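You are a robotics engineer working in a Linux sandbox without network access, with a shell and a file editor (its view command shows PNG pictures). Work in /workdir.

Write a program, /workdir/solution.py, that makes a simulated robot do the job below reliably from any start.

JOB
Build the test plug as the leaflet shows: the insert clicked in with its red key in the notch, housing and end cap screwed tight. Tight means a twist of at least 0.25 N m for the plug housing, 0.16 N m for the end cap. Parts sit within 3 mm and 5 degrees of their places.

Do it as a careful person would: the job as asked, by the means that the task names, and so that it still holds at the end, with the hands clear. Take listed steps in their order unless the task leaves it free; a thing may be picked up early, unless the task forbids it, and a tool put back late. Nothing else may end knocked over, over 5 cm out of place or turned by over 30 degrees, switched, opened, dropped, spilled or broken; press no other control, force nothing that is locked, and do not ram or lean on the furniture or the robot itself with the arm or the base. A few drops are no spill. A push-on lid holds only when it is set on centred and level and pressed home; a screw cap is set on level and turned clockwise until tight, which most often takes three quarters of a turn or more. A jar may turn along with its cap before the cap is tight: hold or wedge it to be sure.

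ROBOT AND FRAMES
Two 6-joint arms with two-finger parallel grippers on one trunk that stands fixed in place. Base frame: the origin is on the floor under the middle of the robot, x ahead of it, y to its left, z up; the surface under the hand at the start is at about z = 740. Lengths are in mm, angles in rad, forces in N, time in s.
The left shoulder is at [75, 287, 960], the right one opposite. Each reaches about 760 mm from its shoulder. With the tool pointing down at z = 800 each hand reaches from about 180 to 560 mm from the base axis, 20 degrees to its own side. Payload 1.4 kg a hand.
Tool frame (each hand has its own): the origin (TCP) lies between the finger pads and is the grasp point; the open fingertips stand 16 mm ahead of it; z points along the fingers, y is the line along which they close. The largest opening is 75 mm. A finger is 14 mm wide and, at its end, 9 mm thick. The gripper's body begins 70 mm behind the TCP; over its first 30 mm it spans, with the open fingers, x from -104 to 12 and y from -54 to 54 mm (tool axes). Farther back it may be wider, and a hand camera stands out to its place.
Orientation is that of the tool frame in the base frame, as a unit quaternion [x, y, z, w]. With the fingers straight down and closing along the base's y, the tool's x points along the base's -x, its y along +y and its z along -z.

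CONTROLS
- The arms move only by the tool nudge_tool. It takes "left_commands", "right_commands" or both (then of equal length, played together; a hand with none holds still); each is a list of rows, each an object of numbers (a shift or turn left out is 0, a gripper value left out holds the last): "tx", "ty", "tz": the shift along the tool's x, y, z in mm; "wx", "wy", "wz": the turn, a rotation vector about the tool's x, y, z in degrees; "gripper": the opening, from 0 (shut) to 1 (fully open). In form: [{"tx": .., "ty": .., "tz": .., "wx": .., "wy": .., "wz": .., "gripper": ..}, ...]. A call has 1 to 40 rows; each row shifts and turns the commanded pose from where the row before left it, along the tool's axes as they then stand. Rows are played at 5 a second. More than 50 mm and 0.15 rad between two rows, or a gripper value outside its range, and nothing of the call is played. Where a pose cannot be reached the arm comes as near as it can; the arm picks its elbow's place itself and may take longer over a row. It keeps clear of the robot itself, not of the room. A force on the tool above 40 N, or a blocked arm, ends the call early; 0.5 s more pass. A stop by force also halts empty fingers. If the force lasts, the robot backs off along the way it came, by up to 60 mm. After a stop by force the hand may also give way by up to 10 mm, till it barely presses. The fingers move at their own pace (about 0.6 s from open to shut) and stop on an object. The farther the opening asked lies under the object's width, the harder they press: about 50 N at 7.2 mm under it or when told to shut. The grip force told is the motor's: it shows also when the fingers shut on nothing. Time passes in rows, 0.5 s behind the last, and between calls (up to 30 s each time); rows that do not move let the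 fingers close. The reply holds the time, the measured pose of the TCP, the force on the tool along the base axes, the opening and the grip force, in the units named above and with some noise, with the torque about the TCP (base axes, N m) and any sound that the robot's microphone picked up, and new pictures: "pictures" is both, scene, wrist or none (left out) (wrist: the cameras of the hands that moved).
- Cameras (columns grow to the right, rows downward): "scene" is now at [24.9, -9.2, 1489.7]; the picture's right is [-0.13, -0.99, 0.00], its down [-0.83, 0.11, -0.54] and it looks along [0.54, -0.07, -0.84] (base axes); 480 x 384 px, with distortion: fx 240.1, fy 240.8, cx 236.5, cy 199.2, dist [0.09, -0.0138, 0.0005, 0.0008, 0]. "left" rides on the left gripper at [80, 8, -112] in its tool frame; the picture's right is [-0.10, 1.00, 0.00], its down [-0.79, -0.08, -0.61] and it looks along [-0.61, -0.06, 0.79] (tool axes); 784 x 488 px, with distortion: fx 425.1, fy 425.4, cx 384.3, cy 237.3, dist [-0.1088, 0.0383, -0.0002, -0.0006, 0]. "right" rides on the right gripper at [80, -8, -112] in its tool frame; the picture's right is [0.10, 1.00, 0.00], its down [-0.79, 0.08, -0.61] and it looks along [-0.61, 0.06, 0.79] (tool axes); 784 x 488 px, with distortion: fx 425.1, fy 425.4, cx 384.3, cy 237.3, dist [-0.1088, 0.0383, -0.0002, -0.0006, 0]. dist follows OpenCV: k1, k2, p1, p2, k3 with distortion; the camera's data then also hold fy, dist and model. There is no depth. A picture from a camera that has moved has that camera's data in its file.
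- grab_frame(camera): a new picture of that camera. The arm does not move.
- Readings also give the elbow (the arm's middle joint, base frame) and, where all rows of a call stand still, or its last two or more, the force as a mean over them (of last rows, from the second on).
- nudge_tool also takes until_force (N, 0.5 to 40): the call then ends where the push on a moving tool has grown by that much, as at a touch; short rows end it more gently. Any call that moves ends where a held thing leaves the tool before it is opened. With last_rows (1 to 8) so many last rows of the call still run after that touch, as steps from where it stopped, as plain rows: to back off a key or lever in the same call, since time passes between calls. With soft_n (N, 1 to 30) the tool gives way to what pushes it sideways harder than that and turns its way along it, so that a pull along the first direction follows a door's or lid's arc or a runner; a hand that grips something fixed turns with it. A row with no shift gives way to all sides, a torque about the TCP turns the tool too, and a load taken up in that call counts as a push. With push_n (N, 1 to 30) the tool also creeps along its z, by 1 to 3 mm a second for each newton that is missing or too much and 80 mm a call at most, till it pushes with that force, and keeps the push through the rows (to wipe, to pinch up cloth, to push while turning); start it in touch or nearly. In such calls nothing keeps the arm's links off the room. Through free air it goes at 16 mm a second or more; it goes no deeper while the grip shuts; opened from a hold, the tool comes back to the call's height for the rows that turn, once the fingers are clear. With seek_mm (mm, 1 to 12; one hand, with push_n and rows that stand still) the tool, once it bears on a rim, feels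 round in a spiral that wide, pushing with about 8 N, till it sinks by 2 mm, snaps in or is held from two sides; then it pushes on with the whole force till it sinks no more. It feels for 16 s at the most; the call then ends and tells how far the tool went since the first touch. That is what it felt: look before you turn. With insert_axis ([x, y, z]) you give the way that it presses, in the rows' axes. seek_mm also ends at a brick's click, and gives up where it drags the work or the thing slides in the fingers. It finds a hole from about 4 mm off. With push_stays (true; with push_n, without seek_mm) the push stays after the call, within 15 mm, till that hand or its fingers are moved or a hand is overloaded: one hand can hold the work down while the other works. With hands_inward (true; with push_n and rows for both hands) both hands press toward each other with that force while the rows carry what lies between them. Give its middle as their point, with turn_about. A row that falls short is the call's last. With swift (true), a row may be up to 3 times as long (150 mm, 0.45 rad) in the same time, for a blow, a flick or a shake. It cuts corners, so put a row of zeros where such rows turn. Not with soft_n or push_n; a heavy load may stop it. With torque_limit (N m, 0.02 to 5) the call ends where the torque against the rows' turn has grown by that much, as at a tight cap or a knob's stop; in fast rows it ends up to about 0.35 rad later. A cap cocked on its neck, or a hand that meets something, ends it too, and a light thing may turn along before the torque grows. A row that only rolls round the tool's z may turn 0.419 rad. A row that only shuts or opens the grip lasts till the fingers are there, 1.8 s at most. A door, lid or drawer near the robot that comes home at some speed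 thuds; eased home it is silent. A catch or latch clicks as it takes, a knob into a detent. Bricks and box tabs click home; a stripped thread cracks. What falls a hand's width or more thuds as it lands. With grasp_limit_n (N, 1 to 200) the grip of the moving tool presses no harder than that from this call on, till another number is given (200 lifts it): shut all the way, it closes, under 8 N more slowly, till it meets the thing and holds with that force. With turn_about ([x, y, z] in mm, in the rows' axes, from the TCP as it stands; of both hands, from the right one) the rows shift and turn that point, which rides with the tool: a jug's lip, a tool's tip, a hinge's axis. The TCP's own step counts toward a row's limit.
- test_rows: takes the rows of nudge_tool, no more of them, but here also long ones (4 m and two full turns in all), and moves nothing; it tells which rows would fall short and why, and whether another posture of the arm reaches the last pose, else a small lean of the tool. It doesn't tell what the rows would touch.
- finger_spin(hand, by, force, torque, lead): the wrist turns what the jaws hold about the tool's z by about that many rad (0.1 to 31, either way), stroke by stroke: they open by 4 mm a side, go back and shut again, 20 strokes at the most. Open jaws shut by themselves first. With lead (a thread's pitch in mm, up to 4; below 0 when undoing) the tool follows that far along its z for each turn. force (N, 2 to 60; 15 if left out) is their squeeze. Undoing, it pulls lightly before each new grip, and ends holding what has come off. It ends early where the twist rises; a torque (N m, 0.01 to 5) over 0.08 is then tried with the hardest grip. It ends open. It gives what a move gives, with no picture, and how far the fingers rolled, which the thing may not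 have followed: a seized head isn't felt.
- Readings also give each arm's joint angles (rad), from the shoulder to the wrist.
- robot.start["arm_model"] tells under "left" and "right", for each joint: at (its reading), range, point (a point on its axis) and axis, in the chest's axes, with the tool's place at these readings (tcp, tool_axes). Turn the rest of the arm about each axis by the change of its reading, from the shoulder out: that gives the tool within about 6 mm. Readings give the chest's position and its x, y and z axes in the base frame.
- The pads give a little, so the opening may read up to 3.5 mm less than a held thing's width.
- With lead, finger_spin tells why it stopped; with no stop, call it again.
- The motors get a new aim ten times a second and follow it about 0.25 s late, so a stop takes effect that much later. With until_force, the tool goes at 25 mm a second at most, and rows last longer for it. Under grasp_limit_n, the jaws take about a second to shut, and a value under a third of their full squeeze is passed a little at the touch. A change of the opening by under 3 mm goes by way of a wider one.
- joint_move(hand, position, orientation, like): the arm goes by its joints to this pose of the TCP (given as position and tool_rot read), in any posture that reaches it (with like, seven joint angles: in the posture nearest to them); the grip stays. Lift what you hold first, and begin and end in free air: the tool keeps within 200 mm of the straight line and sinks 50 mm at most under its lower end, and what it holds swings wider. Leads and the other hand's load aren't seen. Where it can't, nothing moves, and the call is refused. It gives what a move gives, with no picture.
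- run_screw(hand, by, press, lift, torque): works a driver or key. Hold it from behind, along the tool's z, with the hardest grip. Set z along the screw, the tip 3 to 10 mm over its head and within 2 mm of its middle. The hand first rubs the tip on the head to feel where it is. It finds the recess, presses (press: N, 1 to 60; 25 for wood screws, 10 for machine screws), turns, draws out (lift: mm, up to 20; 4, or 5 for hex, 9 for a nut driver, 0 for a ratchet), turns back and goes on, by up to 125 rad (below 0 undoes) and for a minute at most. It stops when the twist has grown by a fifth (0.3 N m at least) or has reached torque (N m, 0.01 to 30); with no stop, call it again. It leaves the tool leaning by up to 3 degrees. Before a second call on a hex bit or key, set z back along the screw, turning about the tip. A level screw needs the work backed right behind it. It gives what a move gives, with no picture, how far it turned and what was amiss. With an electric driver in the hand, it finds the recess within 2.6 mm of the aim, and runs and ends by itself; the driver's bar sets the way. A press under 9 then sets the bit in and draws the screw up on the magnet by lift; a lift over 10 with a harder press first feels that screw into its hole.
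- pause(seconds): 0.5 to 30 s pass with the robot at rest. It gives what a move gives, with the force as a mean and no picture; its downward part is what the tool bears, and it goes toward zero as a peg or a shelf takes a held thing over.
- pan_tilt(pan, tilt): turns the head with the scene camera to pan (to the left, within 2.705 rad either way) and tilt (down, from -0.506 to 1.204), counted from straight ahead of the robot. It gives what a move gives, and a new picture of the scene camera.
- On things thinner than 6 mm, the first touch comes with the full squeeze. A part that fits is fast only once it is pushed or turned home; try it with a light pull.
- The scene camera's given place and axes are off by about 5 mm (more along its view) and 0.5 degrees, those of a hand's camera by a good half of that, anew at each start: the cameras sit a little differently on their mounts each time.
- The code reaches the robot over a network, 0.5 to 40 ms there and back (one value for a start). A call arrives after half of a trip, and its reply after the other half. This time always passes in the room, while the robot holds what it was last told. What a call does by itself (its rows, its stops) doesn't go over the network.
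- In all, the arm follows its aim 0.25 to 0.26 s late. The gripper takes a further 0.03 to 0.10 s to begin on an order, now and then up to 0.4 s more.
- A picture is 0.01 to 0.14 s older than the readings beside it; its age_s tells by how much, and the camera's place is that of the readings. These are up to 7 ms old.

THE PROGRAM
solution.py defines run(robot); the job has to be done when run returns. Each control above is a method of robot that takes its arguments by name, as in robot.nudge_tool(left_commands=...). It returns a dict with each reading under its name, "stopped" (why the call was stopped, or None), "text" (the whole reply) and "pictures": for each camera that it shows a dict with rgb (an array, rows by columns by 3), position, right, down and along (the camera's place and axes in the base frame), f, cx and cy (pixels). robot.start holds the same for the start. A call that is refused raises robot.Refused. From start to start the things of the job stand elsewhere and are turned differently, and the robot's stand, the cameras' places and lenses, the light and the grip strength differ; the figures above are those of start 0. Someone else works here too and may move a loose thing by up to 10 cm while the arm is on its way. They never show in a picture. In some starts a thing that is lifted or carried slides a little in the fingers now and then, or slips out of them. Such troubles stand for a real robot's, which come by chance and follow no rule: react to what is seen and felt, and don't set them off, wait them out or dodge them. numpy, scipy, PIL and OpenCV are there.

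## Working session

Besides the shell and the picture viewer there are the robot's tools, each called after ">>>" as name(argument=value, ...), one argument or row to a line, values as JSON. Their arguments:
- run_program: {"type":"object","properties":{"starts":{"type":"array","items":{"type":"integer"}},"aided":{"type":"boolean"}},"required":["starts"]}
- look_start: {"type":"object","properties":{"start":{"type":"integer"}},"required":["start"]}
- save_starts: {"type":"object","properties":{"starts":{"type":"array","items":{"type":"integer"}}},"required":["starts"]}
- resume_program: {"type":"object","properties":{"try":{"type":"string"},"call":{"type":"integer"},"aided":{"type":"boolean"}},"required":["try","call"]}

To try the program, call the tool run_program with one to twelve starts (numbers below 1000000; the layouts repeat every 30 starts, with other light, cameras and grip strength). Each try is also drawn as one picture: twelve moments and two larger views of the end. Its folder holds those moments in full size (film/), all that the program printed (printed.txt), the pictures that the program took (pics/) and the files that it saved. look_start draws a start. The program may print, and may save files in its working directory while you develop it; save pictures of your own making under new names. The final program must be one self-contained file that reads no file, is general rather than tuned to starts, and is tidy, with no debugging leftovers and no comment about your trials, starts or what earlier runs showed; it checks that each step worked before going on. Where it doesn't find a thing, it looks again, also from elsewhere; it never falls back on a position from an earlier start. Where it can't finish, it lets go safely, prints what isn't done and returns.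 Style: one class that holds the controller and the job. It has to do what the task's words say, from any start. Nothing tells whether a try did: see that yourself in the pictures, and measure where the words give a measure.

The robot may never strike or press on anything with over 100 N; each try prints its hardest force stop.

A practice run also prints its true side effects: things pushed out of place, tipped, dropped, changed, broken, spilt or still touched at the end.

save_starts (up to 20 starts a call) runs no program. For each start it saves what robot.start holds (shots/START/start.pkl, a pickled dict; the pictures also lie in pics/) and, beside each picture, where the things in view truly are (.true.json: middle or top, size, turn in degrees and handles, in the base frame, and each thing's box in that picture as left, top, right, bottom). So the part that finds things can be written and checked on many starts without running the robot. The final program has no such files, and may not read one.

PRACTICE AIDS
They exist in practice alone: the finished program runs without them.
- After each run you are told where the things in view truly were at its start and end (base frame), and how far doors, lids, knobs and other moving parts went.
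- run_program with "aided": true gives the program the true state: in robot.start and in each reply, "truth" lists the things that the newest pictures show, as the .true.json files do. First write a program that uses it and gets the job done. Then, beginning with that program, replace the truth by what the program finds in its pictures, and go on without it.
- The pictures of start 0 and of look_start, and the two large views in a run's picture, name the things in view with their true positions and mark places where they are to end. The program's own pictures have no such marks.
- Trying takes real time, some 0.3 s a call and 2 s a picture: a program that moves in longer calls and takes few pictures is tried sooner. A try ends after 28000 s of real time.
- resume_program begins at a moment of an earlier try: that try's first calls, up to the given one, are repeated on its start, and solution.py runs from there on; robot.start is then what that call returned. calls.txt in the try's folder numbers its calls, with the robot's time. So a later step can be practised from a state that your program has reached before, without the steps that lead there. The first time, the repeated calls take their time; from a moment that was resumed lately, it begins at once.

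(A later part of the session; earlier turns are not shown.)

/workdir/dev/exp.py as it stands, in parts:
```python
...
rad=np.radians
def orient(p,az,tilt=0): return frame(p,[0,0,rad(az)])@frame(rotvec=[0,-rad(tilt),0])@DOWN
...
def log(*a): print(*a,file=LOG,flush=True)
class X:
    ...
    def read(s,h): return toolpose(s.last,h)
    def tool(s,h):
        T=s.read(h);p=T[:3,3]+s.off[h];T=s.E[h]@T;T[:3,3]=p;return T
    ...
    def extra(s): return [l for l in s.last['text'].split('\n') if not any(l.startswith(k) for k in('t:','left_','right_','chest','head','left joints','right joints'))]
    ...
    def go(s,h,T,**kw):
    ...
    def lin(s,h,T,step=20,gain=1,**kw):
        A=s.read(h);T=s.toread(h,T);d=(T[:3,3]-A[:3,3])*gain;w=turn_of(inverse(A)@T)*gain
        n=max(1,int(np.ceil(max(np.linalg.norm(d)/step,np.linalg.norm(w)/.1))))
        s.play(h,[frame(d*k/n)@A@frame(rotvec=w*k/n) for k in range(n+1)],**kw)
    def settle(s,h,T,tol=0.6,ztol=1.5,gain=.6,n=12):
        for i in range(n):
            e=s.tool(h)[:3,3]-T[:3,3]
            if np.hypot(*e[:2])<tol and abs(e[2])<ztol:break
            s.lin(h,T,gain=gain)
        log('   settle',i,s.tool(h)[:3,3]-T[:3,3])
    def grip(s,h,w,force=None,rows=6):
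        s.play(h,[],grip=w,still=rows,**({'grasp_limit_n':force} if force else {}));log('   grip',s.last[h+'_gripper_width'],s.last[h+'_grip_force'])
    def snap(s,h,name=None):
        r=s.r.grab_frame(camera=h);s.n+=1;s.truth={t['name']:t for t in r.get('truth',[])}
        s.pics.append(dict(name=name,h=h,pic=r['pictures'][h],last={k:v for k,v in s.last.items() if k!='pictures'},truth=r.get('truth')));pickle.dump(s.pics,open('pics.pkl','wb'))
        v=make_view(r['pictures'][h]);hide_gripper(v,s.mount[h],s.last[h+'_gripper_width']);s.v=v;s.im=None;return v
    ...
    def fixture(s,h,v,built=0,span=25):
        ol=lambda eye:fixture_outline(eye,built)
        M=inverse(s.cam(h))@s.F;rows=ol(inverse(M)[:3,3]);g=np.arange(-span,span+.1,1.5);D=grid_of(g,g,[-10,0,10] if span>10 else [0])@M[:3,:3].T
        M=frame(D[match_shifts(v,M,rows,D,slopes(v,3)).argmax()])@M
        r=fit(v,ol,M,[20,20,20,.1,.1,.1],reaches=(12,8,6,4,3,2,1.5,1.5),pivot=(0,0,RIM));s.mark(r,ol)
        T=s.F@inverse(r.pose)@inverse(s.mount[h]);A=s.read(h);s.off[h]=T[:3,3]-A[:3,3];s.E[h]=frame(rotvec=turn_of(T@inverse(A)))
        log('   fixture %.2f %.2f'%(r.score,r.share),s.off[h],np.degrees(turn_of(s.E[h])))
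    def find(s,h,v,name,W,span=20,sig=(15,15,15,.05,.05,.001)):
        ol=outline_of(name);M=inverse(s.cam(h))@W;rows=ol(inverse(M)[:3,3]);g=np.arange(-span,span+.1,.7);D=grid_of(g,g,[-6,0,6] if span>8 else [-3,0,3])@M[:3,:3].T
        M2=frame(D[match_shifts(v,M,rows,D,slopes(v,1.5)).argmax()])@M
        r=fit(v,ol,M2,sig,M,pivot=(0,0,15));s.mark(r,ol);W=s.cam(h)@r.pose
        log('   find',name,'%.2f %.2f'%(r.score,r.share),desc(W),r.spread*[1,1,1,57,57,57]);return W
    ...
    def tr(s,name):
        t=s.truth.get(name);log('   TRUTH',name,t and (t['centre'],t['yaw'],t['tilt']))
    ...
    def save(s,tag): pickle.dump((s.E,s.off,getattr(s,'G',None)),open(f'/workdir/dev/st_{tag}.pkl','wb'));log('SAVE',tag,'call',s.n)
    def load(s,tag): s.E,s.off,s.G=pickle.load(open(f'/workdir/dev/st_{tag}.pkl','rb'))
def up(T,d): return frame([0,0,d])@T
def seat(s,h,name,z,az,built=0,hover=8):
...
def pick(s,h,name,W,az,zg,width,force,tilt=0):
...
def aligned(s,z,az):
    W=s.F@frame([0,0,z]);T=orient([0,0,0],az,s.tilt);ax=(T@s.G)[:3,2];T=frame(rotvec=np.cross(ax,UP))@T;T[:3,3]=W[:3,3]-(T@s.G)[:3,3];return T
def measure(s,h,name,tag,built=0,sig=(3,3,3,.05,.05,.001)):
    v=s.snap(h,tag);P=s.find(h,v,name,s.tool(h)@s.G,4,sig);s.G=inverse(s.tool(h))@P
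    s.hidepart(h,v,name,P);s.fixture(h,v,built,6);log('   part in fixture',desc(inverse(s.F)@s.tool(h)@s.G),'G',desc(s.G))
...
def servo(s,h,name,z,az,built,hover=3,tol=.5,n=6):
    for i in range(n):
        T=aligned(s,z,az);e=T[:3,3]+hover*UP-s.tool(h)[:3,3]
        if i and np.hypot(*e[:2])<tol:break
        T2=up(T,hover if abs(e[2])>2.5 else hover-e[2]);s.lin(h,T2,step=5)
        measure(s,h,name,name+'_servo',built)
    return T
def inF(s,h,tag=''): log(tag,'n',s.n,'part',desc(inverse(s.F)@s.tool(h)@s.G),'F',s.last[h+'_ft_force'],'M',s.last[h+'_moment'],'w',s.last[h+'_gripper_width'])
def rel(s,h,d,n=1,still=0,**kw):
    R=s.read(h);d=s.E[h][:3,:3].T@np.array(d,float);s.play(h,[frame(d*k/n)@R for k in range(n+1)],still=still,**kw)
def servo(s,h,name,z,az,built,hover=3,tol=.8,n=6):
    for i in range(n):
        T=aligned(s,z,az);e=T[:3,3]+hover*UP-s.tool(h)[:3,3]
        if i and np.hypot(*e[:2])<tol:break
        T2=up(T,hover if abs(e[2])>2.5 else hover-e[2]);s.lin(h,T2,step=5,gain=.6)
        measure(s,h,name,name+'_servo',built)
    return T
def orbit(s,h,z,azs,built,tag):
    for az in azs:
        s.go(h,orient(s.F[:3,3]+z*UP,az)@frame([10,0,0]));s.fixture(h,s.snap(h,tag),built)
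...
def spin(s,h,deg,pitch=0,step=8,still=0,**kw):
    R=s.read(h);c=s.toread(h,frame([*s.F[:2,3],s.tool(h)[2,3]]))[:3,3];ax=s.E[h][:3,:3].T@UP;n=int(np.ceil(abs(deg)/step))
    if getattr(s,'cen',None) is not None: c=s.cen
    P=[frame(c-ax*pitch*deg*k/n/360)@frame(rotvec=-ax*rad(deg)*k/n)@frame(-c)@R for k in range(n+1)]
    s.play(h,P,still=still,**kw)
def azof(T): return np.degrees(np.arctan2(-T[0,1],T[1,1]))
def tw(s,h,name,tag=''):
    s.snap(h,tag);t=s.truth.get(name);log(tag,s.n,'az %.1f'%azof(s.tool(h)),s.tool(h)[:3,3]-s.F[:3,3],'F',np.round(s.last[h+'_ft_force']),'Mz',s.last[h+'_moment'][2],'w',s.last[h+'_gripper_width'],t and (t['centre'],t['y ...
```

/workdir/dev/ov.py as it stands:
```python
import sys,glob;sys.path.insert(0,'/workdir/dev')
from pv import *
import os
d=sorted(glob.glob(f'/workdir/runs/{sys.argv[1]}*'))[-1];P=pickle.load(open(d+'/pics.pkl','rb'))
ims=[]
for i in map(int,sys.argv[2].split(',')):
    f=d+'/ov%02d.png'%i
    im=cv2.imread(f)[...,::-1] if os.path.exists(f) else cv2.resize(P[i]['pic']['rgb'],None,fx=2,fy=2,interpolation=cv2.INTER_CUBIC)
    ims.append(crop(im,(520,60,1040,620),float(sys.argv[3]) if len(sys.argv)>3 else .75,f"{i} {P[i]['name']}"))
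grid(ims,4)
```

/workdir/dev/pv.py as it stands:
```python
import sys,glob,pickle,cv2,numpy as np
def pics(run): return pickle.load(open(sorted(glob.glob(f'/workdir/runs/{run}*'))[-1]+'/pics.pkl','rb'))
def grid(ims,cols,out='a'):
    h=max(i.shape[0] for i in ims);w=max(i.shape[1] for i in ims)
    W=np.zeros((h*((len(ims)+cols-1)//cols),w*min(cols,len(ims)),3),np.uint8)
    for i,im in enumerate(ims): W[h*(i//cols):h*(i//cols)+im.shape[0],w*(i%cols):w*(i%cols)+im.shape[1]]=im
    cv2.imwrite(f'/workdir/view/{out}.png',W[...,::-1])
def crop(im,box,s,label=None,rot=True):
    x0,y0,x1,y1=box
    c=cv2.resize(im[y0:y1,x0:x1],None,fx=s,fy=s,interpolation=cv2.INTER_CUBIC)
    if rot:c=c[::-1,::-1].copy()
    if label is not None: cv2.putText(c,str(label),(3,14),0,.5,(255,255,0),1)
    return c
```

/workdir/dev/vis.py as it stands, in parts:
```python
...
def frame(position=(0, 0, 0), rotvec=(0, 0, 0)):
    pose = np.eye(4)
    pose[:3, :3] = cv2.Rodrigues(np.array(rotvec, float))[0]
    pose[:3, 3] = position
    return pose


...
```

```bash
cd /workdir; cat > solution.py <<'EOF'
exec(open('/workdir/dev/exp.py').read())
def run(robot):
    s=X(robot,1,frame([318.2,-35.5,743.3],[0,0,rad(135)]));s.load('h4');s.tilt=0;h='right';s.n=354;N='plug housing'
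    for k in range(5,9):
        spin(s,h,azof(s.tool(h))-120);T=orient(s.F[:3,3]+(68.7+27-.75*k)*UP,120);s.lin(h,T);s.fixture(h,s.snap(h,'hcal'),131,6);s.settle(h,T,.8,2)
        s.grip(h,0,200,5)
        for j in range(2):
            spin(s,h,90,1.5,torque_limit=.25);tw(s,h,N)
            if s.last['stopped']: break
        if s.last['stopped']: log(s.last['stopped']);s.save('h_stop');break
        s.grip(h,60)
    for j in range(14):
        spin(s,h,5,1.5,step=2.5,still=2);tw(s,h,N)
        if s.extra():break
EOF
```

```text
(no output)
```

>>> resume_program(
  try="022_start1",
  call=354,
  aided=true,
)

```text
start 1: the program ran to its end; ended at 446 s after 73 calls; force stops 0; side effects: plug housing is still touched; picture: runs/023_start1/film.png
truly, at the start (base frame, mm): sealing ring middle [422.0, -170.0, 757.0], turned -137.0 degrees; spacer sleeve middle [245.0, -207.0, 751.0], turned -64.0 degrees; contact insert middle [398.0, 104.0, 765.0], turned -14.0 degrees; plug housing middle [493.0, -42.0, 776.0], turned -113.0 degrees; end cap middle [337.0, -300.0, 755.0], turned -128.0 degrees; leaflet middle [500.0, -370.0, 873.0], turned -138.0 degrees; peg board middle [422.0, -170.0, 747.0], turned -137.0 degrees
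truly, at the end (base frame, mm): sealing ring middle [318.0, -35.0, 804.0], turned -110.0 degrees; spacer sleeve middle [318.0, -35.0, 841.0], turned -63.0 degrees; plug housing middle [318.0, -35.0, 837.0], turned -90.0 degrees; end cap middle [337.0, -300.0, 755.0], turned -128.0 degrees; peg board middle [422.0, -170.0, 747.0], turned -137.0 degrees; leaflet middle [500.0, -370.0, 873.0], turned -138.0 degrees
```

```bash
cd /workdir; grep -v -e '  find' -e '  grip' -e '  fix' -e settle $(ls -d runs/* | tail -1)/out.txt | cut -c1-170 | head -60
```

```text
 365 az 30.6 [ 0.15 -4.14 90.06] F [-4. -5.  0.] Mz 0.03 w 40.7 ([318.0, -35.0, 839.0], -24.0, 0)
 367 az -59.4 [-3.65 -2.34 91.56] F [7. 4. 0.] Mz 0.08 w 40.7 ([318.0, -35.0, 838.0], -114.0, 0)
 381 az 30.9 [ 2.55 -3.85 89.69] F [1. 0. 1.] Mz 0.1 w 40.8 ([318.0, -35.0, 838.0], 157.0, 0)
 383 az -60.2 [-1.45 -5.75 90.79] F [-1. -5.  0.] Mz 0.08 w 40.8 ([318.0, -35.0, 838.0], 65.0, 0)
 397 az 31.1 [ 1.58 -3.94 89.46] F [3. 2. 1.] Mz 0.15 w 41.0 ([318.0, -35.0, 837.0], -23.0, 0)
   ! 398 ['stopped in row 9 (right hand): the torque grew by the amount asked; the commanded pose is now the measured one']
 399 az -26.7 [ 0.28 -7.24 89.16] F [-2. -0. -0.] Mz -0.13 w 40.8 ([318.0, -35.0, 837.0], -81.0, 0)
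stopped in row 9 (right hand): the torque grew by the amount asked; the commanded pose is now the measured one
SAVE h_stop call 399
 401 az -27.5 [ 0.38 -6.84 89.36] F [ 1. -1.  0.] Mz 0.28 w 40.8 ([318.0, -35.0, 837.0], -82.0, 0)
 403 az -31.9 [ 0.48 -7.14 89.46] F [3. 1. 1.] Mz 0.57 w 40.8 ([318.0, -35.0, 837.0], -86.0, 0)
 405 az -36.2 [ 0.08 -6.94 89.46] F [ 2. -1.  1.] Mz 0.79 w 41.2 ([318.0, -35.0, 837.0], -88.0, 0)
 407 az -41.0 [-1.22 -6.24 89.36] F [ 1. -1.  0.] Mz 0.67 w 40.9 ([318.0, -35.0, 837.0], -89.0, 0)
 409 az -46.9 [-2.12 -4.84 89.76] F [2. 2. 1.] Mz 0.49 w 40.9 ([318.0, -35.0, 837.0], -89.0, 0)
 411 az -52.1 [-2.52 -3.94 89.96] F [2. 2. 1.] Mz 0.46 w 40.8 ([318.0, -35.0, 837.0], -89.0, 0)
 413 az -56.0 [-3.22 -3.14 90.06] F [3. 1. 1.] Mz 0.74 w 40.8 ([318.0, -35.0, 837.0], -89.0, 0)
 415 az -60.6 [-3.82 -1.84 90.16] F [2. 1. 1.] Mz 0.74 w 41.1 ([318.0, -35.0, 837.0], -89.0, 0)
 417 az -68.0 [-3.72  0.76 90.46] F [1. 3. 1.] Mz 0.26 w 41.0 ([318.0, -35.0, 837.0], -89.0, 0)
 419 az -72.7 [-3.92  2.56 90.96] F [2. 2. 0.] Mz 0.37 w 40.0 ([318.0, -35.0, 837.0], -89.0, 0)
 421 az -75.8 [-3.82  3.66 90.76] F [2. 4. 0.] Mz 0.55 w 40.0 ([318.0, -35.0, 837.0], -89.0, 0)
 423 az -76.2 [-3.92  3.16 90.66] F [-0.  4. -0.] Mz 0.49 w 40.0 ([318.0, -35.0, 837.0], -90.0, 0)
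 425 az -76.5 [-3.72  2.86 90.86] F [-2.  3.  0.] Mz 0.39 w 40.0 ([318.0, -35.0, 837.0], -90.0, 0)
 427 az -76.7 [-3.42  2.66 90.96] F [-2.  4. -1.] Mz 0.37 w 40.0 ([318.0, -35.0, 837.0], -90.0, 0)
```

```bash
cd /workdir
cat > solution.py <<'EOF'
exec(open('/workdir/dev/exp.py').read())
def run(robot):
    s=X(robot,1,frame([318.2,-35.5,743.3],[0,0,rad(135)]));s.load('h4');s.tilt=0;h='right';s.n=405;N='end cap'
    spin(s,h,-5);s.grip(h,60);s.lin(h,up(s.tool(h),75))
    orbit(s,h,165,(-50,0,50,100,140),125,'houcal')
    s.go(h,orient([337,-250,930],0));W=frame([337,-300,745])
    for az in (-90,-30,30,90):
        s.go(h,orient([337,-300,805],az)@frame([15,0,0]));s.snap(h,'cap');W=s.find(h,s.v,'cap',W,sig=(15,15,15,.1,.1,.001));s.tr(N)
    pick(s,h,'cap',W,40,21,55,200);s.tr(N)
    s.lin(h,up(s.tool(h),70))
    T=seat(s,h,'cap',125,100,125);s.tr(N)
    T=servo(s,h,'cap',125,100,125);s.tr(N)
    s.save('cap_over')
    for i in range(5):
        e=(s.tool(h)@s.G)[:3,3]-s.F[:3,3]
        rel(s,h,[*(-.6*e[:2]),-4],2);inF(s,h)
        if i%2==0: measure(s,h,'cap','cdown',125);s.tr(N)
    s.save('cap_on')
EOF
```

```text
(no output)
```

>>> resume_program(
  try="023_start1",
  call=405,
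  aided=true,
)

```text
start 1: the program ran to its end; ended at 494 s after 53 calls; force stops 0; side effects: plug cap is still touched; picture: runs/024_start1/film.png
truly, at the start (base frame, mm): sealing ring middle [422.0, -170.0, 757.0], turned -137.0 degrees; spacer sleeve middle [245.0, -207.0, 751.0], turned -64.0 degrees; contact insert middle [398.0, 104.0, 765.0], turned -14.0 degrees; plug housing middle [493.0, -42.0, 776.0], turned -113.0 degrees; end cap middle [337.0, -300.0, 755.0], turned -128.0 degrees; leaflet middle [500.0, -370.0, 873.0], turned -138.0 degrees; peg board middle [422.0, -170.0, 747.0], turned -137.0 degrees
truly, at the end (base frame, mm): sealing ring middle [318.0, -35.0, 804.0], turned -110.0 degrees; plug housing middle [318.0, -35.0, 837.0], turned -88.0 degrees; end cap middle [319.0, -36.0, 877.0], turned -68.0 degrees; peg board middle [422.0, -170.0, 747.0], turned -137.0 degrees; leaflet middle [500.0, -370.0, 873.0], turned -138.0 degrees
```

```bash
cd /workdir; grep -v -e '  grip' -e '  fix' -e settle $(ls -d runs/* | tail -1)/out.txt | cut -c1-120 | head -50; python3 dev/ov.py 024 0,2,5,7,10,11,13,-1
```

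```text
   find cap 0.61 1.00 [ 334.91 -317.51  741.85] tilt [2.44 0.66] [0.11 0.44 0.59 0.89 0.66 0.06]
   TRUTH end cap ([337.0, -300.0, 755.0], -128.0, 16)
   find cap 0.56 1.00 [ 339.45 -320.6   735.52] tilt [-1.12  3.73] [0.33 0.21 0.63 0.81 0.91 0.06]
   TRUTH end cap ([337.0, -300.0, 755.0], -128.0, 16)
   find cap 0.52 1.00 [ 338.18 -316.93  741.96] tilt [-2.7  -0.48] [0.33 0.17 0.61 0.91 0.98 0.06]
   TRUTH end cap ([337.0, -300.0, 755.0], -128.0, 16)
   find cap 0.61 1.00 [ 342.29 -313.61  743.62] tilt [-0.32 -4.62] [0.08 0.3  0.54 1.27 0.71 0.06]
   TRUTH end cap ([337.0, -300.0, 755.0], -128.0, 16)
   find cap 0.61 1.00 [ 340.04 -314.9   743.86] tilt [ -4.63 -11.1 ] [0.13 0.1  0.58 0.6  0.61 0.06]
   find cap 0.56 1.00 [ 339.69 -314.58  739.48] tilt [ -1.03 -12.46] [0.25 0.19 0.37 0.74 0.84 0.06]
   find cap 0.65 0.60 [ 339.37 -311.66  834.48] tilt [  0.53 -11.19] [0.3  0.22 0.4  0.76 1.01 0.06]
   G [ 0.62 -0.25 25.29] tilt [-1.8  -3.59]
   G [-1.67  1.06 27.78] tilt [-3.66 -3.42]
   TRUTH end cap ([334.0, -299.0, 851.0], -128.0, 16)
   find cap 0.69 0.59 [316.52 -33.92 877.89] tilt [1.62 2.6 ] [0.23 0.19 0.35 0.64 0.65 0.06]
   part in fixture [  3.3   -1.11 134.78] tilt [ 0.34 -3.39] G [-1.8   1.4  28.72] tilt [-6.01 -5.57]
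   find cap 0.67 0.59 [318.23 -37.77 871.22] tilt [0.18 1.06] [0.23 0.2  0.35 0.64 0.63 0.06]
   part in fixture [  0.     2.15 126.9 ] tilt [ 0.39 -0.99] G [-1.65  1.38 28.59] tilt [-6.2  -5.47]
   TRUTH end cap ([316.0, -40.0, 883.0], -68.0, 1)
   find cap 0.69 0.59 [317.38 -36.18 870.07] tilt [0.33 0.54] [0.23 0.19 0.35 0.61 0.66 0.06]
   part in fixture [  0.08   0.89 126.95] tilt [ 0.19 -0.48] G [-1.72  1.43 28.65] tilt [-6.07 -5.66]
   TRUTH end cap ([317.0, -39.0, 884.0], -68.0, 1)
SAVE cap_over call 450
 n 451 part [  0.18  -1.64 126.1 ] tilt [0.15 0.21] F [0.5, 1.0, 1.1] M [-0.07, 0.02, -0.02] w 32.4
   find cap 0.69 0.59 [319.22 -34.14 869.34] tilt [-0.11 -0.06] [0.24 0.19 0.35 0.6  0.7  0.06]
   part in fixture [ -0.01  -1.88 126.32] tilt [-0.05  0.01] G [-1.79  1.44 28.72] tilt [-6.03 -5.79]
   TRUTH end cap ([319.0, -37.0, 883.0], -68.0, 0)
 n 453 part [ -0.09  -1.45 122.52] tilt [-0.16  0.  ] F [-0.6, -0.7, 1.3] M [-0.02, 0.03, -0.01] w 32.4
 n 454 part [ -0.29  -1.23 121.83] tilt [-0.06  0.12] F [0.3, 1.9, 3.9] M [-0.01, 0.07, 0.0] w 32.4
   find cap 0.69 0.59 [319.29 -34.82 865.13] tilt [-0.11 -0.22] [0.22 0.18 0.34 0.62 0.7  0.06]
   part in fixture [ -0.75  -1.19 121.61] tilt [-0.21  0.26] G [-1.8   1.42 28.72] tilt [-5.95 -5.72]
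   TRUTH end cap ([319.0, -38.0, 878.0], -68.0, 0)
 n 456 part [ -0.68  -1.24 121.42] tilt [-0.23  0.5 ] F [0.2, 1.2, 5.0] M [-0.01, 0.13, 0.0] w 32.4
 n 457 part [  1.16  -2.36 119.68] tilt [-0.49  1.05] F [0.6, 1.7, 5.2] M [-0.07, 0.06, 0.06] w 32.4
   find cap 0.70 0.59 [319.03 -33.05 863.02] tilt [-0.36 -1.13] [0.22 0.18 0.34 0.59 0.67 0.06]
   part in fixture [  0.3   -2.3  120.26] tilt [-0.56  1.06] G [-1.76  1.43 28.67] tilt [-5.91 -5.75]
   TRUTH end cap ([319.0, -36.0, 877.0], -68.0, 1)
SAVE cap_on call 458
```

View /workdir/view/a.png

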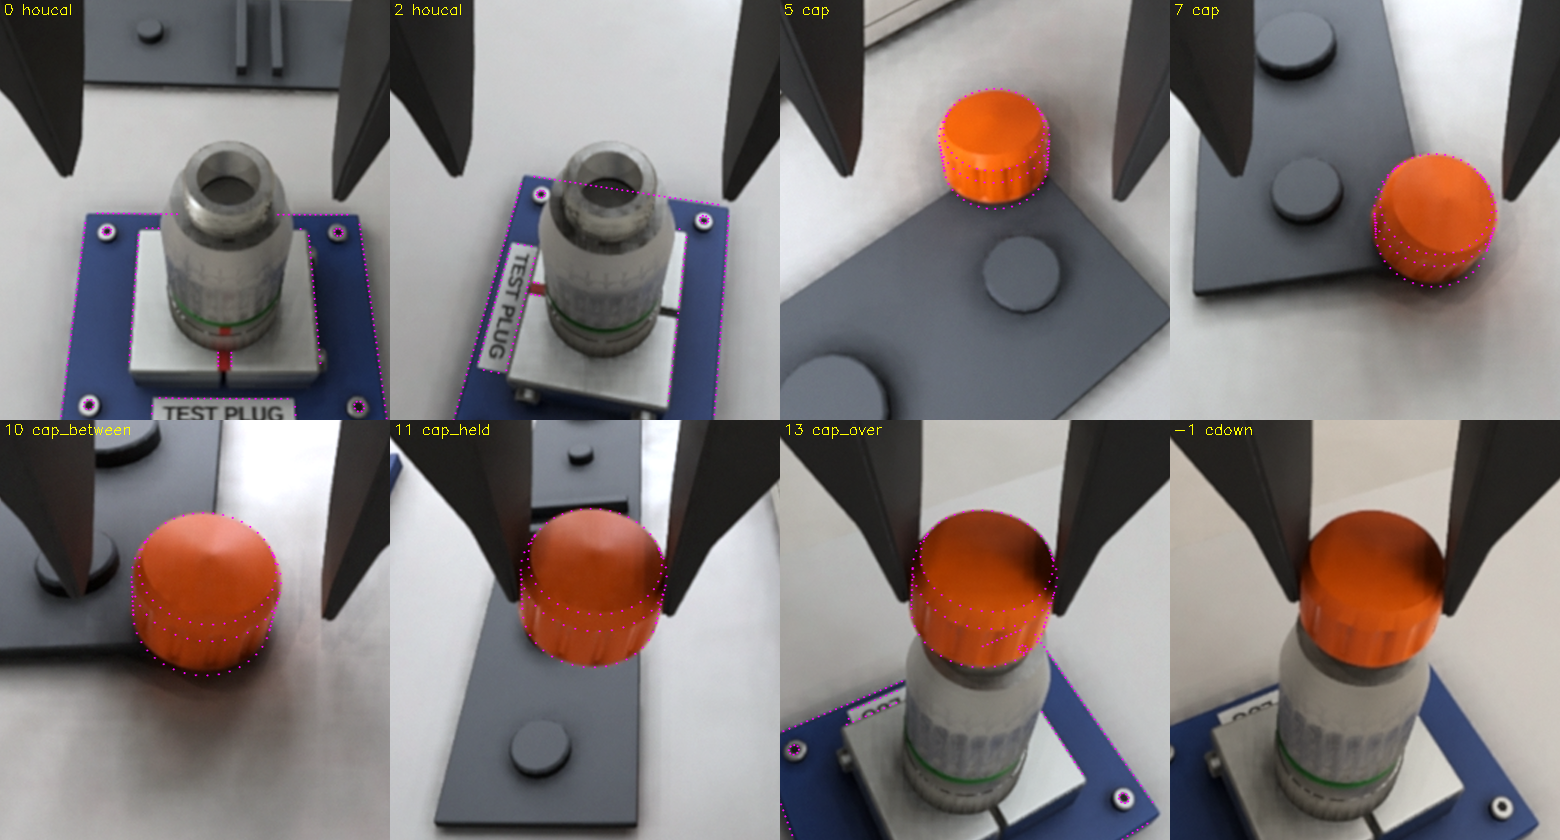

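```bash
cd /workdir; cat > solution.py <<'EOF'
exec(open('/workdir/dev/exp.py').read())
def run(robot):
    s=X(robot,1,frame([318.2,-35.5,743.3],[0,0,rad(135)]));s.load('cap_on');s.tilt=0;h='right';s.n=458;N='end cap'
    rel(s,h,[-2,2,0],2);tw(s,h,N);spin(s,h,30,1.5);tw(s,h,N);rel(s,h,[0,0,8],2);s.grip(h,55);tw(s,h,N,'open')
    for k in range(12):
        spin(s,h,azof(s.tool(h))-120);T=orient(s.F[:3,3]+(122+20-.75*k)*UP,120);s.lin(h,T);s.fixture(h,s.snap(h,'ccal'),140,6);s.settle(h,T,.8,2)
        s.grip(h,0,200,5)
        spin(s,h,180,1.5,torque_limit=.16);tw(s,h,N)
        if s.last['stopped']: log(s.last['stopped']);s.save('c_stop');break
        s.grip(h,55)
    for j in range(9):
        spin(s,h,4,1.5,step=2,still=3);tw(s,h,N)
        if s.extra():break
    spin(s,h,-5);s.grip(h,55);s.lin(h,up(s.tool(h),45))
    orbit(s,h,180,(-50,0,50,100,140),140,'capcal');s.tr(N)
EOF
```

```text
(no output)
```

>>> resume_program(
  try="024_start1",
  call=458,
  aided=true,
)

```text
start 1: the program ran to its end; ended at 601 s after 82 calls; force stops 0; side effects: none; picture: runs/025_start1/film.png
truly, at the start (base frame, mm): sealing ring middle [422.0, -170.0, 757.0], turned -137.0 degrees; spacer sleeve middle [245.0, -207.0, 751.0], turned -64.0 degrees; contact insert middle [398.0, 104.0, 765.0], turned -14.0 degrees; plug housing middle [493.0, -42.0, 776.0], turned -113.0 degrees; end cap middle [337.0, -300.0, 755.0], turned -128.0 degrees; leaflet middle [500.0, -370.0, 873.0], turned -138.0 degrees; peg board middle [422.0, -170.0, 747.0], turned -137.0 degrees
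truly, at the end (base frame, mm): sealing ring middle [318.0, -35.0, 804.0], turned -110.0 degrees; spacer sleeve middle [318.0, -35.0, 841.0], turned -63.0 degrees; contact insert middle [317.0, -34.0, 817.0], turned -135.0 degrees; plug housing middle [318.0, -35.0, 837.0], turned -88.0 degrees; end cap middle [247.0, -215.0, 750.0], turned -2.0 degrees; peg board middle [422.0, -170.0, 747.0], turned -137.0 degrees; leaflet middle [500.0, -370.0, 873.0], turned -138.0 degrees
```

```bash
cd /workdir; grep -v -e '  grip' -e '  fix' -e settle $(ls -d runs/* | tail -1)/out.txt | cut -c1-140 | head -50
```

```text
 460 az 99.7 [  0.46  -5.03 149.89] F [-1.  0.  7.] Mz 0.06 w 32.4 ([319.0, -39.0, 878.0], -68.0, 1)
 462 az 70.1 [ -4.74  -7.03 149.39] F [1. 2. 5.] Mz 0.09 w 32.4 ([314.0, -40.0, 878.0], -97.0, 1)
open 465 az 70.0 [ -4.24  -5.53 147.49] F [-1. -1. -0.] Mz -0.01 w 55.2 ([247.0, -215.0, 750.0], -2.0, 0)
 477 az -59.6 [ -0.49   1.08 141.04] F [-3. -1.  0.] Mz -0.02 w 0.0 ([247.0, -215.0, 750.0], -2.0, 0)
 486 az -59.6 [ -0.6    1.24 141.06] F [-2. -3.  0.] Mz 0.1 w 0.0 ([247.0, -215.0, 750.0], -2.0, 0)
 498 az -60.1 [  3.41   4.57 140.92] F [-4. -3. -1.] Mz 0.04 w 0.0 ([247.0, -215.0, 750.0], -2.0, 0)
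   ! 508 ['stopped in row 4 (right hand): the torque grew by the amount asked; the commanded pose is now the measured one']
 509 az 106.2 [  2.43  -1.87 139.56] F [0. 1. 1.] Mz 0.02 w 24.0 ([247.0, -215.0, 750.0], -2.0, 0)
stopped in row 4 (right hand): the torque grew by the amount asked; the commanded pose is now the measured one
SAVE c_stop call 509
 511 az 104.3 [  2.13  -2.57 139.36] F [-1. -1. -1.] Mz 0.25 w 24.1 ([247.0, -215.0, 750.0], -2.0, 0)
 513 az 100.4 [  2.63  -3.37 139.26] F [-0. -1.  0.] Mz 0.29 w 24.4 ([247.0, -215.0, 750.0], -2.0, 0)
 515 az 95.6 [  2.63  -4.37 139.06] F [-1. -2. -0.] Mz 0.17 w 24.5 ([247.0, -215.0, 750.0], -2.0, 0)
 517 az 90.8 [  1.83  -5.27 139.06] F [-0. -2. -0.] Mz 0.07 w 24.6 ([247.0, -215.0, 750.0], -2.0, 0)
 519 az 86.0 [  1.43  -6.27 138.86] F [-1. -2.  1.] Mz -0.07 w 24.4 ([247.0, -215.0, 750.0], -2.0, 0)
 521 az 81.3 [  0.93  -6.37 138.66] F [-0. -2. -0.] Mz -0.18 w 24.4 ([247.0, -215.0, 750.0], -2.0, 0)
 523 az 78.5 [  0.83  -6.47 138.56] F [-1. -1.  1.] Mz -0.05 w 24.3 ([247.0, -215.0, 750.0], -2.0, 0)
 525 az 75.9 [  1.33  -7.57 138.56] F [-2. -3.  1.] Mz 0.25 w 24.2 ([247.0, -215.0, 750.0], -2.0, 0)
 527 az 72.6 [  1.13  -8.17 138.46] F [-0. -1.  0.] Mz 0.36 w 24.4 ([247.0, -215.0, 750.0], -2.0, 0)
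   TRUTH end cap ([247.0, -215.0, 750.0], -2.0, 0)
```

```bash
cd /workdir; cat >> dev/exp.py <<'EOF'
def orbit2(s,h,zc,built,tag,base=45):
    for az,tilt,d in ((base,0,45),(base-90,0,45),(base+90,0,45),(base-50,22,45),(base+50,22,45),(base,22,45),(base-25,42,45),(base+25,42,45),(base,42,70)):
        T=orient(s.F[:3,3]+zc*UP,az,tilt)@frame([8,0,-d])
        s.go(h,up(T,0));s.fixture(h,s.snap(h,tag),built)
EOF
cat > solution.py <<'EOF'
exec(open('/workdir/dev/exp.py').read())
def run(robot):
    s=X(robot,1,frame([318.2,-35.5,743.3],[0,0,rad(135)]));s.load('cap_over');s.tilt=0;h='right';s.n=450;N='end cap'
    s.G=frame([2.4,0,-3.7])@s.G
    T=aligned(s,125,100);s.settle(h,up(T,3),.5,2)
    for i in range(5):
        e=(s.tool(h)@s.G)[:3,3]-s.F[:3,3]
        rel(s,h,[*(-.6*e[:2]*(i<3)),-4],2);inF(s,h);tw(s,h,N)
    rel(s,h,[0,0,6],2);s.grip(h,55);tw(s,h,N,'open');s.save('cap_set')
    for k in range(12):
        spin(s,h,azof(s.tool(h))-120);T=orient(s.F[:3,3]+(122+20-.75*k)*UP,120);s.lin(h,T);s.fixture(h,s.snap(h,'ccal'),140,6);s.settle(h,T,.8,2)
        s.grip(h,0,200,5)
        spin(s,h,180,1.5,torque_limit=.2);tw(s,h,N)
        if s.last['stopped']: log(s.last['stopped']);s.save('c_stop');break
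        s.grip(h,55)
    for j in range(9):
        spin(s,h,4,1.5,step=2,still=3);tw(s,h,N)
        if s.extra():break
    spin(s,h,-5);s.grip(h,55);s.lin(h,up(s.tool(h),45))
    orbit2(s,h,135,140,'capcal');s.tr(N)
EOF
```

```text
(no output)
```

>>> resume_program(
  try="024_start1",
  call=450,
  aided=true,
)

```text
start 1: the program ran to its end; ended at 651 s after 114 calls; force stops 0; side effects: none; picture: runs/026_start1/film.png
truly, at the start (base frame, mm): sealing ring middle [422.0, -170.0, 757.0], turned -137.0 degrees; spacer sleeve middle [245.0, -207.0, 751.0], turned -64.0 degrees; contact insert middle [398.0, 104.0, 765.0], turned -14.0 degrees; plug housing middle [493.0, -42.0, 776.0], turned -113.0 degrees; end cap middle [337.0, -300.0, 755.0], turned -128.0 degrees; leaflet middle [500.0, -370.0, 873.0], turned -138.0 degrees; peg board middle [422.0, -170.0, 747.0], turned -137.0 degrees
truly, at the end (base frame, mm): sealing ring middle [318.0, -35.0, 804.0], turned -110.0 degrees; plug housing middle [318.0, -35.0, 837.0], turned -93.0 degrees; end cap middle [318.0, -35.0, 866.0], turned -72.0 degrees; peg board middle [422.0, -170.0, 747.0], turned -137.0 degrees; leaflet middle [500.0, -370.0, 873.0], turned -138.0 degrees
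```

```bash
cd /workdir; grep -v -e '  grip' -e '  fix' -e settle $(ls -d runs/* | tail -1)/out.txt | cut -c1-140 | head -50; tail -10 $(ls -d runs/* | tail -1)/out.txt
```

```text
 n 456 part [ -0.41   0.17 124.98] tilt [-0.04 -0.61] F [0.4, 0.0, 1.8] M [-0.02, 0.07, 0.05] w 32.4
 457 az 99.8 [ -0.32  -2.36 149.9 ] F [0. 0. 2.] Mz 0.05 w 32.4 ([319.0, -38.0, 878.0], -68.0, 1)
 n 458 part [ -0.27   0.03 124.78] tilt [-0.04 -0.61] F [0.3, 0.3, 4.3] M [-0.01, 0.11, 0.04] w 32.4
 459 az 99.8 [ -0.32  -2.16 149.7 ] F [0. 0. 4.] Mz 0.04 w 32.4 ([319.0, -38.0, 878.0], -68.0, 1)
 n 460 part [  0.45  -0.63 124.09] tilt [-0.05 -0.39] F [0.4, 0.2, 4.1] M [-0.1, 0.0, 0.02] w 32.4
 461 az 99.8 [ -0.42  -1.26 149.  ] F [0. 0. 4.] Mz 0.02 w 32.4 ([319.0, -37.0, 878.0], -68.0, 1)
 n 462 part [  0.23  -0.88 118.21] tilt [-0.21  0.18] F [1.4, 2.9, 2.4] M [-0.08, 0.0, -0.07] w 32.4
 463 az 99.7 [ -0.22  -1.46 143.1 ] F [1. 3. 2.] Mz -0.07 w 32.4 ([318.0, -36.0, 871.0], -68.0, 0)
 n 464 part [  1.69  -0.74 117.41] tilt [-0.32  0.17] F [-0.3, -0.9, 5.3] M [0.06, 0.1, 0.0] w 32.3
 465 az 99.7 [ -1.32  -0.56 142.3 ] F [-0. -1.  5.] Mz 0.0 w 32.3 ([318.0, -35.0, 871.0], -68.0, 0)
open 468 az 99.7 [ -1.22  -0.06 139.4 ] F [-0. -1.  0.] Mz 0.03 w 55.3 ([318.0, -35.0, 871.0], -68.0, 0)
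SAVE cap_set call 468
 476 az -59.5 [ -2.57  -2.55 140.67] F [-3. -3.  0.] Mz 0.09 w 32.5 ([318.0, -35.0, 870.0], 112.0, 0)
 484 az -60.1 [ -0.42  -4.96 139.55] F [6. 4. 0.] Mz 0.08 w 32.3 ([318.0, -35.0, 869.0], -68.0, 0)
 493 az -59.4 [ -0.93  -5.43 139.3 ] F [ 2.  2. -1.] Mz 0.12 w 32.3 ([318.0, -35.0, 869.0], 111.0, 0)
 505 az -59.8 [ -0.99  -5.53 138.33] F [3. 2. 2.] Mz 0.07 w 32.2 ([318.0, -35.0, 868.0], -70.0, 0)
 515 az -59.9 [ -1.14  -4.74 137.92] F [2. 2. 2.] Mz 0.08 w 32.1 ([318.0, -35.0, 867.0], 108.0, 0)
   ! 524 ['stopped in row 23 (right hand): the torque grew by the amount asked; the commanded pose is now the measured one']
 525 az -48.0 [ -1.58  -5.55 136.79] F [-7. -5.  0.] Mz -0.25 w 31.8 ([318.0, -35.0, 866.0], -61.0, 0)
stopped in row 23 (right hand): the torque grew by the amount asked; the commanded pose is now the measured one
SAVE c_stop call 525
 527 az -49.6 [ -0.78  -4.95 137.39] F [2. 1. 0.] Mz 0.26 w 31.8 ([318.0, -35.0, 866.0], -62.0, 0)
 529 az -53.5 [ -0.58  -5.25 137.39] F [2. 0. 0.] Mz 0.24 w 31.8 ([318.0, -35.0, 866.0], -66.0, 0)
 531 az -56.2 [ -0.78  -4.95 137.49] F [2. 0. 1.] Mz 0.49 w 31.8 ([318.0, -35.0, 866.0], -69.0, 0)
 533 az -58.7 [ -1.08  -4.65 137.59] F [4. 1. 0.] Mz 0.75 w 31.8 ([318.0, -35.0, 866.0], -70.0, 0)
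 535 az -61.9 [ -1.68  -4.45 137.59] F [4. 0. 2.] Mz 0.86 w 31.9 ([318.0, -35.0, 866.0], -72.0, 0)
 537 az -65.8 [ -1.88  -3.65 137.49] F [2. 1. 2.] Mz 0.8 w 32.4 ([318.0, -35.0, 866.0], -73.0, 0)
 539 az -70.6 [ -1.78  -2.35 137.79] F [2. 1. 2.] Mz 0.64 w 32.7 ([318.0, -35.0, 866.0], -73.0, 0)
 541 az -75.6 [ -1.78  -1.95 137.89] F [2. 0. 1.] Mz 0.5 w 32.7 ([318.0, -35.0, 866.0], -73.0, 0)
 543 az -76.1 [ -1.58  -2.25 137.79] F [-0.  1.  1.] Mz 0.48 w 32.6 ([318.0, -35.0, 866.0], -73.0, 0)
   TRUTH end cap ([318.0, -35.0, 866.0], -72.0, 0)
   fixture 0.75 0.85 [  3.04 -13.59  -3.28] [-0.92  2.6  -3.24]
   fixture 0.83 0.99 [ 1.71 -6.56 -3.21] [-2.07  1.66 -2.75]
   fixture 0.80 1.00 [  2.25 -15.05  -3.75] [-2.55  2.21 -3.22]
   fixture 0.79 0.57 [  2.84 -12.32  -3.69] [-0.58  2.35 -2.36]
   fixture 0.80 0.83 [ -1.08 -11.63  -3.23] [-2.45  3.3  -2.45]
   fixture 0.79 0.62 [  0.83 -12.97  -7.95] [-0.47  3.05 -2.3 ]
   fixture 0.60 0.15 [-16.12 -20.53   0.72] [ 0.19  1.32 -1.34]
   fixture 0.32 0.28 [  7.01 -35.96  -9.64] [ 1.21  1.31 -1.96]
   fixture 0.83 0.14 [ -2.23 -10.51 -16.23] [-0.21  1.48 -2.25]
   TRUTH end cap ([318.0, -35.0, 866.0], -72.0, 0)
```

```bash
cd /workdir
cat >> dev/exp.py <<'EOF'
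def orbit3(s,h,zc,built,tag,base=45):
    for az,tilt,d,b in ((base,0,40,10),(base-100,0,40,10),(base+100,0,40,10),(base-60,15,50,25),(base+60,15,50,25),(base,20,50,30),(base-30,35,50,50),(base+30,35,50,50),(base,40,60,70)):
        T=orient(s.F[:3,3]+zc*UP,az,tilt)@frame([b,0,-d])
        s.go(h,T);s.fixture(h,s.snap(h,tag),built)
EOF
cat > solution.py <<'EOF'
exec(open('/workdir/dev/exp.py').read())
def run(robot):
    s=X(robot,1,frame([318.2,-35.5,743.3],[0,0,rad(135)]));s.load('h4');s.tilt=0;h='right'
    if s.last['t']>400: spin(s,h,-5);s.grip(h,60);s.lin(h,up(s.tool(h),75));orbit3(s,h,115,125,'houcal')
    else: s.grip(h,75);orbit3(s,h,100,108,'slvcal')
EOF
```

```text
(no output)
```

>>> resume_program(
  try="015_start1",
  call=215,
  aided=true,
)

```text
start 1: the program ran to its end; ended at 254 s after 19 calls; force stops 0; side effects: none; picture: runs/027_start1/film.png
truly, at the start (base frame, mm): sealing ring middle [422.0, -170.0, 757.0], turned -137.0 degrees; spacer sleeve middle [245.0, -207.0, 751.0], turned -64.0 degrees; contact insert middle [398.0, 104.0, 765.0], turned -14.0 degrees; plug housing middle [493.0, -42.0, 776.0], turned -113.0 degrees; end cap middle [337.0, -300.0, 755.0], turned -128.0 degrees; leaflet middle [500.0, -370.0, 873.0], turned -138.0 degrees; peg board middle [422.0, -170.0, 747.0], turned -137.0 degrees
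truly, at the end (base frame, mm): sealing ring middle [318.0, -35.0, 804.0], turned -110.0 degrees; spacer sleeve middle [318.0, -35.0, 841.0], turned -63.0 degrees; contact insert middle [317.0, -34.0, 817.0], turned -135.0 degrees; plug housing middle [493.0, -42.0, 776.0], turned -113.0 degrees; end cap middle [337.0, -300.0, 755.0], turned -128.0 degrees; peg board middle [422.0, -170.0, 747.0], turned -137.0 degrees; leaflet middle [500.0, -370.0, 873.0], turned -138.0 degrees
```

>>> resume_program(
  try="023_start1",
  call=405,
  aided=true,
)

```text
start 1: the program ran to its end; ended at 470 s after 21 calls; force stops 0; side effects: none; picture: runs/028_start1/film.png
truly, at the start (base frame, mm): sealing ring middle [422.0, -170.0, 757.0], turned -137.0 degrees; spacer sleeve middle [245.0, -207.0, 751.0], turned -64.0 degrees; contact insert middle [398.0, 104.0, 765.0], turned -14.0 degrees; plug housing middle [493.0, -42.0, 776.0], turned -113.0 degrees; end cap middle [337.0, -300.0, 755.0], turned -128.0 degrees; leaflet middle [500.0, -370.0, 873.0], turned -138.0 degrees; peg board middle [422.0, -170.0, 747.0], turned -137.0 degrees
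truly, at the end (base frame, mm): sealing ring middle [318.0, -35.0, 804.0], turned -110.0 degrees; plug housing middle [318.0, -35.0, 837.0], turned -88.0 degrees; peg board middle [422.0, -170.0, 747.0], turned -137.0 degrees; leaflet middle [500.0, -370.0, 873.0], turned -138.0 degrees
```

```bash
cd /workdir; cat runs/027*/out.txt runs/028*/out.txt | cut -c1-80; cat > dev/t1.py <<'EOF'
import sys;sys.path.insert(0,'/workdir/dev')
from pv import *
ims=[]
for r,ii,box in (('027',(6,8),(270,40,510,330)),('028',(6,8),(270,40,510,330)),('026',(-3,-1),(270,130,510,420))):
    P=pics(r)
    for i in ii: ims.append(crop(P[i]['pic']['rgb'],box,2.1,r))
grid(ims,3)
EOF
python3 dev/t1.py
```

```text
   grip 74.7 0.1
   fixture 0.78 0.91 [  2.59 -12.02  -2.83] [-0.92  2.63 -2.7 ]
   fixture 0.85 1.00 [ 4.08 -9.23 -4.19] [-2.01  1.52 -3.14]
   fixture 0.86 0.99 [  3.91 -15.95  -4.16] [-2.41  2.05 -3.33]
   fixture 0.83 0.91 [  3.48 -11.93  -3.74] [-1.39  1.9  -2.73]
   fixture 0.84 0.88 [  0.08 -13.31  -2.01] [-2.52  2.89 -2.85]
   fixture 0.82 0.90 [  0.96 -12.45  -6.84] [-0.98  3.08 -2.41]
   fixture 0.76 0.92 [  3.15 -13.34  -9.21] [-1.14  1.55 -1.72]
   fixture 0.65 0.84 [-3.86 -7.44 -9.98] [-0.38  3.32 -2.4 ]
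   fixture 0.61 1.00 [ 5.76 -5.37 -9.88] [-1.17  3.13 -1.57]
   grip 60.0 0.0
   fixture 0.76 0.89 [  3.07 -12.71  -2.83] [-0.89  2.5  -3.03]
   fixture 0.82 0.99 [ 2.89 -7.56 -3.51] [-2.04  1.33 -2.92]
   fixture 0.84 1.00 [  2.86 -15.83  -4.59] [-2.48  2.21 -3.29]
   fixture 0.82 0.86 [  3.11 -11.56  -3.24] [-1.29  1.94 -2.76]
   fixture 0.80 0.88 [ -0.45 -13.01  -1.66] [-2.56  3.01 -2.64]
   fixture 0.82 0.82 [  0.88 -12.38  -7.01] [-0.93  3.01 -2.2 ]
   fixture 0.78 0.87 [  2.97 -13.01  -9.08] [-1.13  1.57 -1.78]
   fixture 0.75 0.81 [ -2.92 -10.45  -7.74] [-0.56  3.71 -2.44]
   fixture 0.75 0.98 [  1.41 -11.01 -10.33] [-0.8   3.25 -1.63]
```

View /workdir/view/a.png

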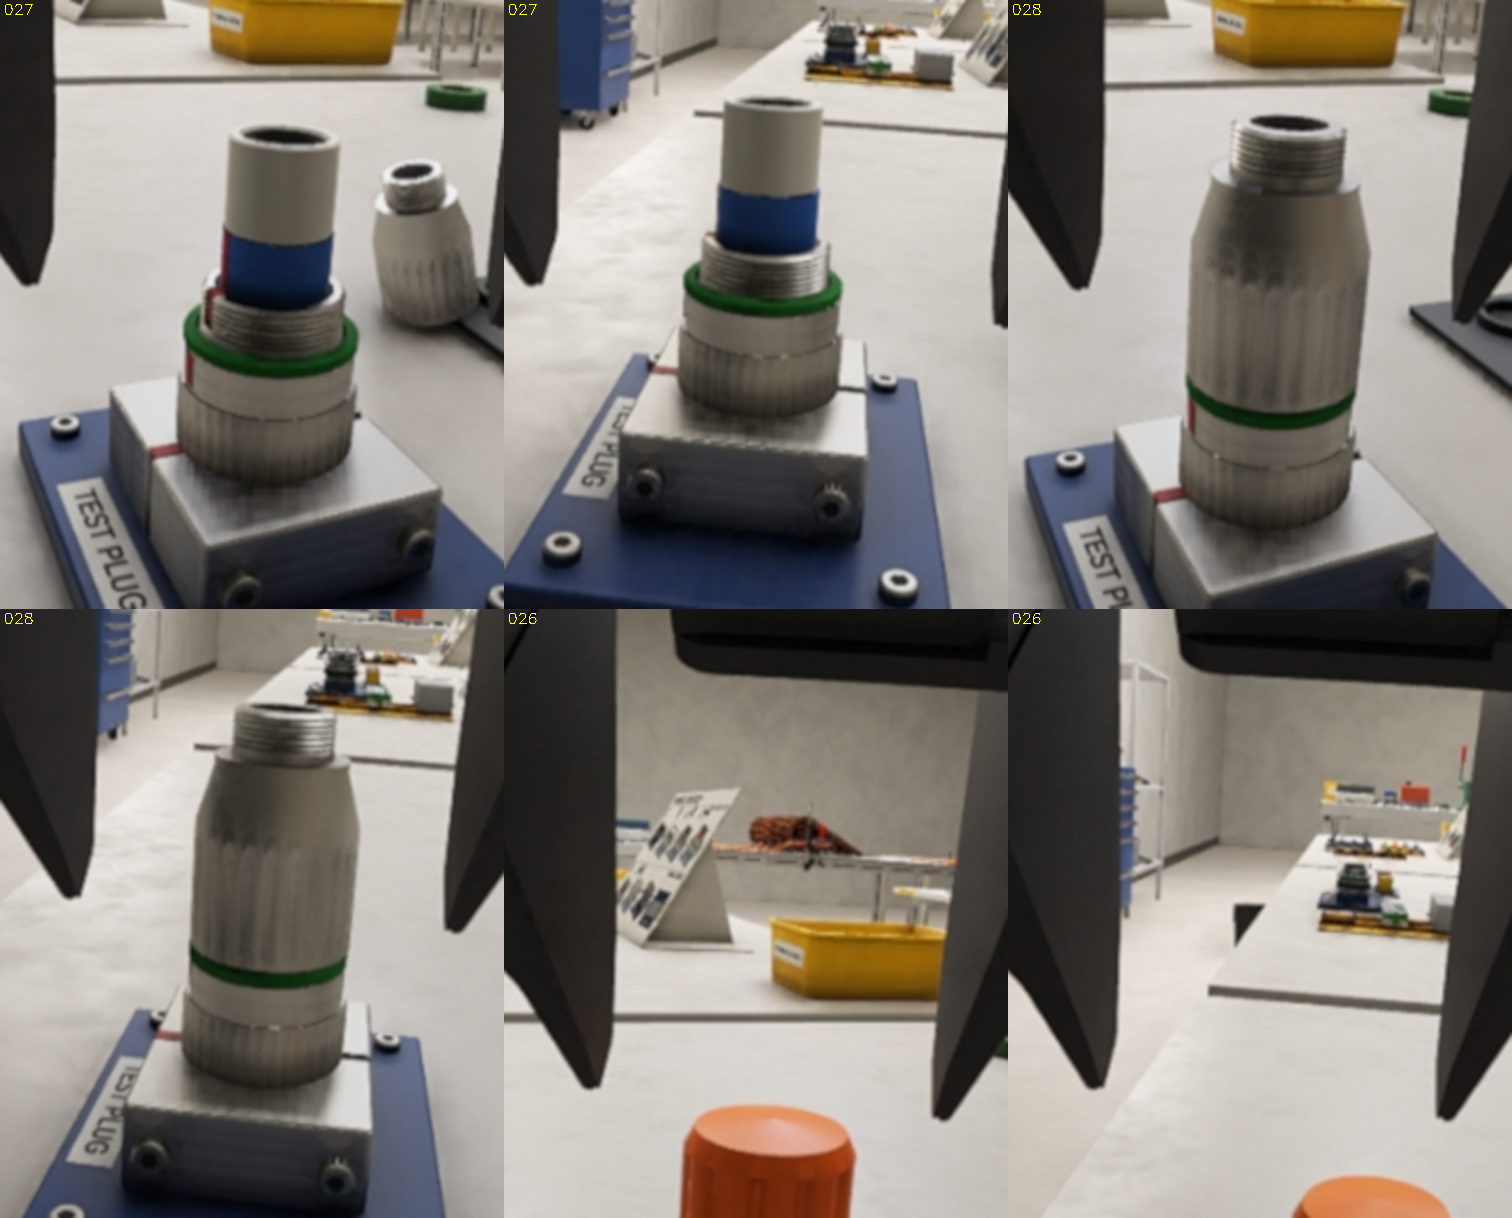

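```bash
cd /workdir
cat > dev/t1.py <<'EOF'
import sys;sys.path.insert(0,'/workdir/dev')
from pv import *
ims=[]
for k in range(6):
    d=pickle.load(open(f'/workdir/runs/005_start{k}/scene.pkl','rb'))
    if k==0: print(type(d),d.keys() if isinstance(d,dict) else len(d))
    p=d['pictures']['scene'] if 'pictures' in d else d
    ims.append(crop(p['rgb'],(70,90,410,350),1.5,k,rot=False))
grid(ims,3)
EOF
python3 dev/t1.py; cat dev/summ.py | head -20
```

```text
<class 'tuple'> 2
import json,glob,pickle,numpy as np
from PIL import Image
for s in range(30):
    th={}
    for f in glob.glob(f'shots/{s}/pics/*.true.json'):
        for t in json.load(open(f))['things']: th[t['name']]=t
    d=pickle.load(open(f'shots/{s}/start.pkl','rb'))
    print(s,'L',d['left_position'],'R',d['right_position'],d['head pan, tilt'],d['chest position'])
    for n,t in th.items(): print('    ',n,t['centre'],t['size'],t['yaw'],t['tilt'],{k:v for k,v in t.items() if k not in('name','centre','size','yaw','tilt','box','foot_top_z')} or '')
for k in range(0,30,6):
    W=Image.new('RGB',(480*3*1,384*2))
    for i in range(6):
        d=pickle.load(open(f'shots/{k+i}/start.pkl','rb'))
        W.paste(Image.fromarray(d['pictures']['scene']['rgb']),(480*(i%3),384*(i//3)))
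    W.save(f'view/scenes{k}.png')Traceback (most recent call last):
  File "/workdir/dev/t1.py", line 8, in <module>
    ims.append(crop(p['rgb'],(70,90,410,350),1.5,k,rot=False))
                    ~^^^^^^^
TypeError: tuple indices must be integers or slices, not str
```

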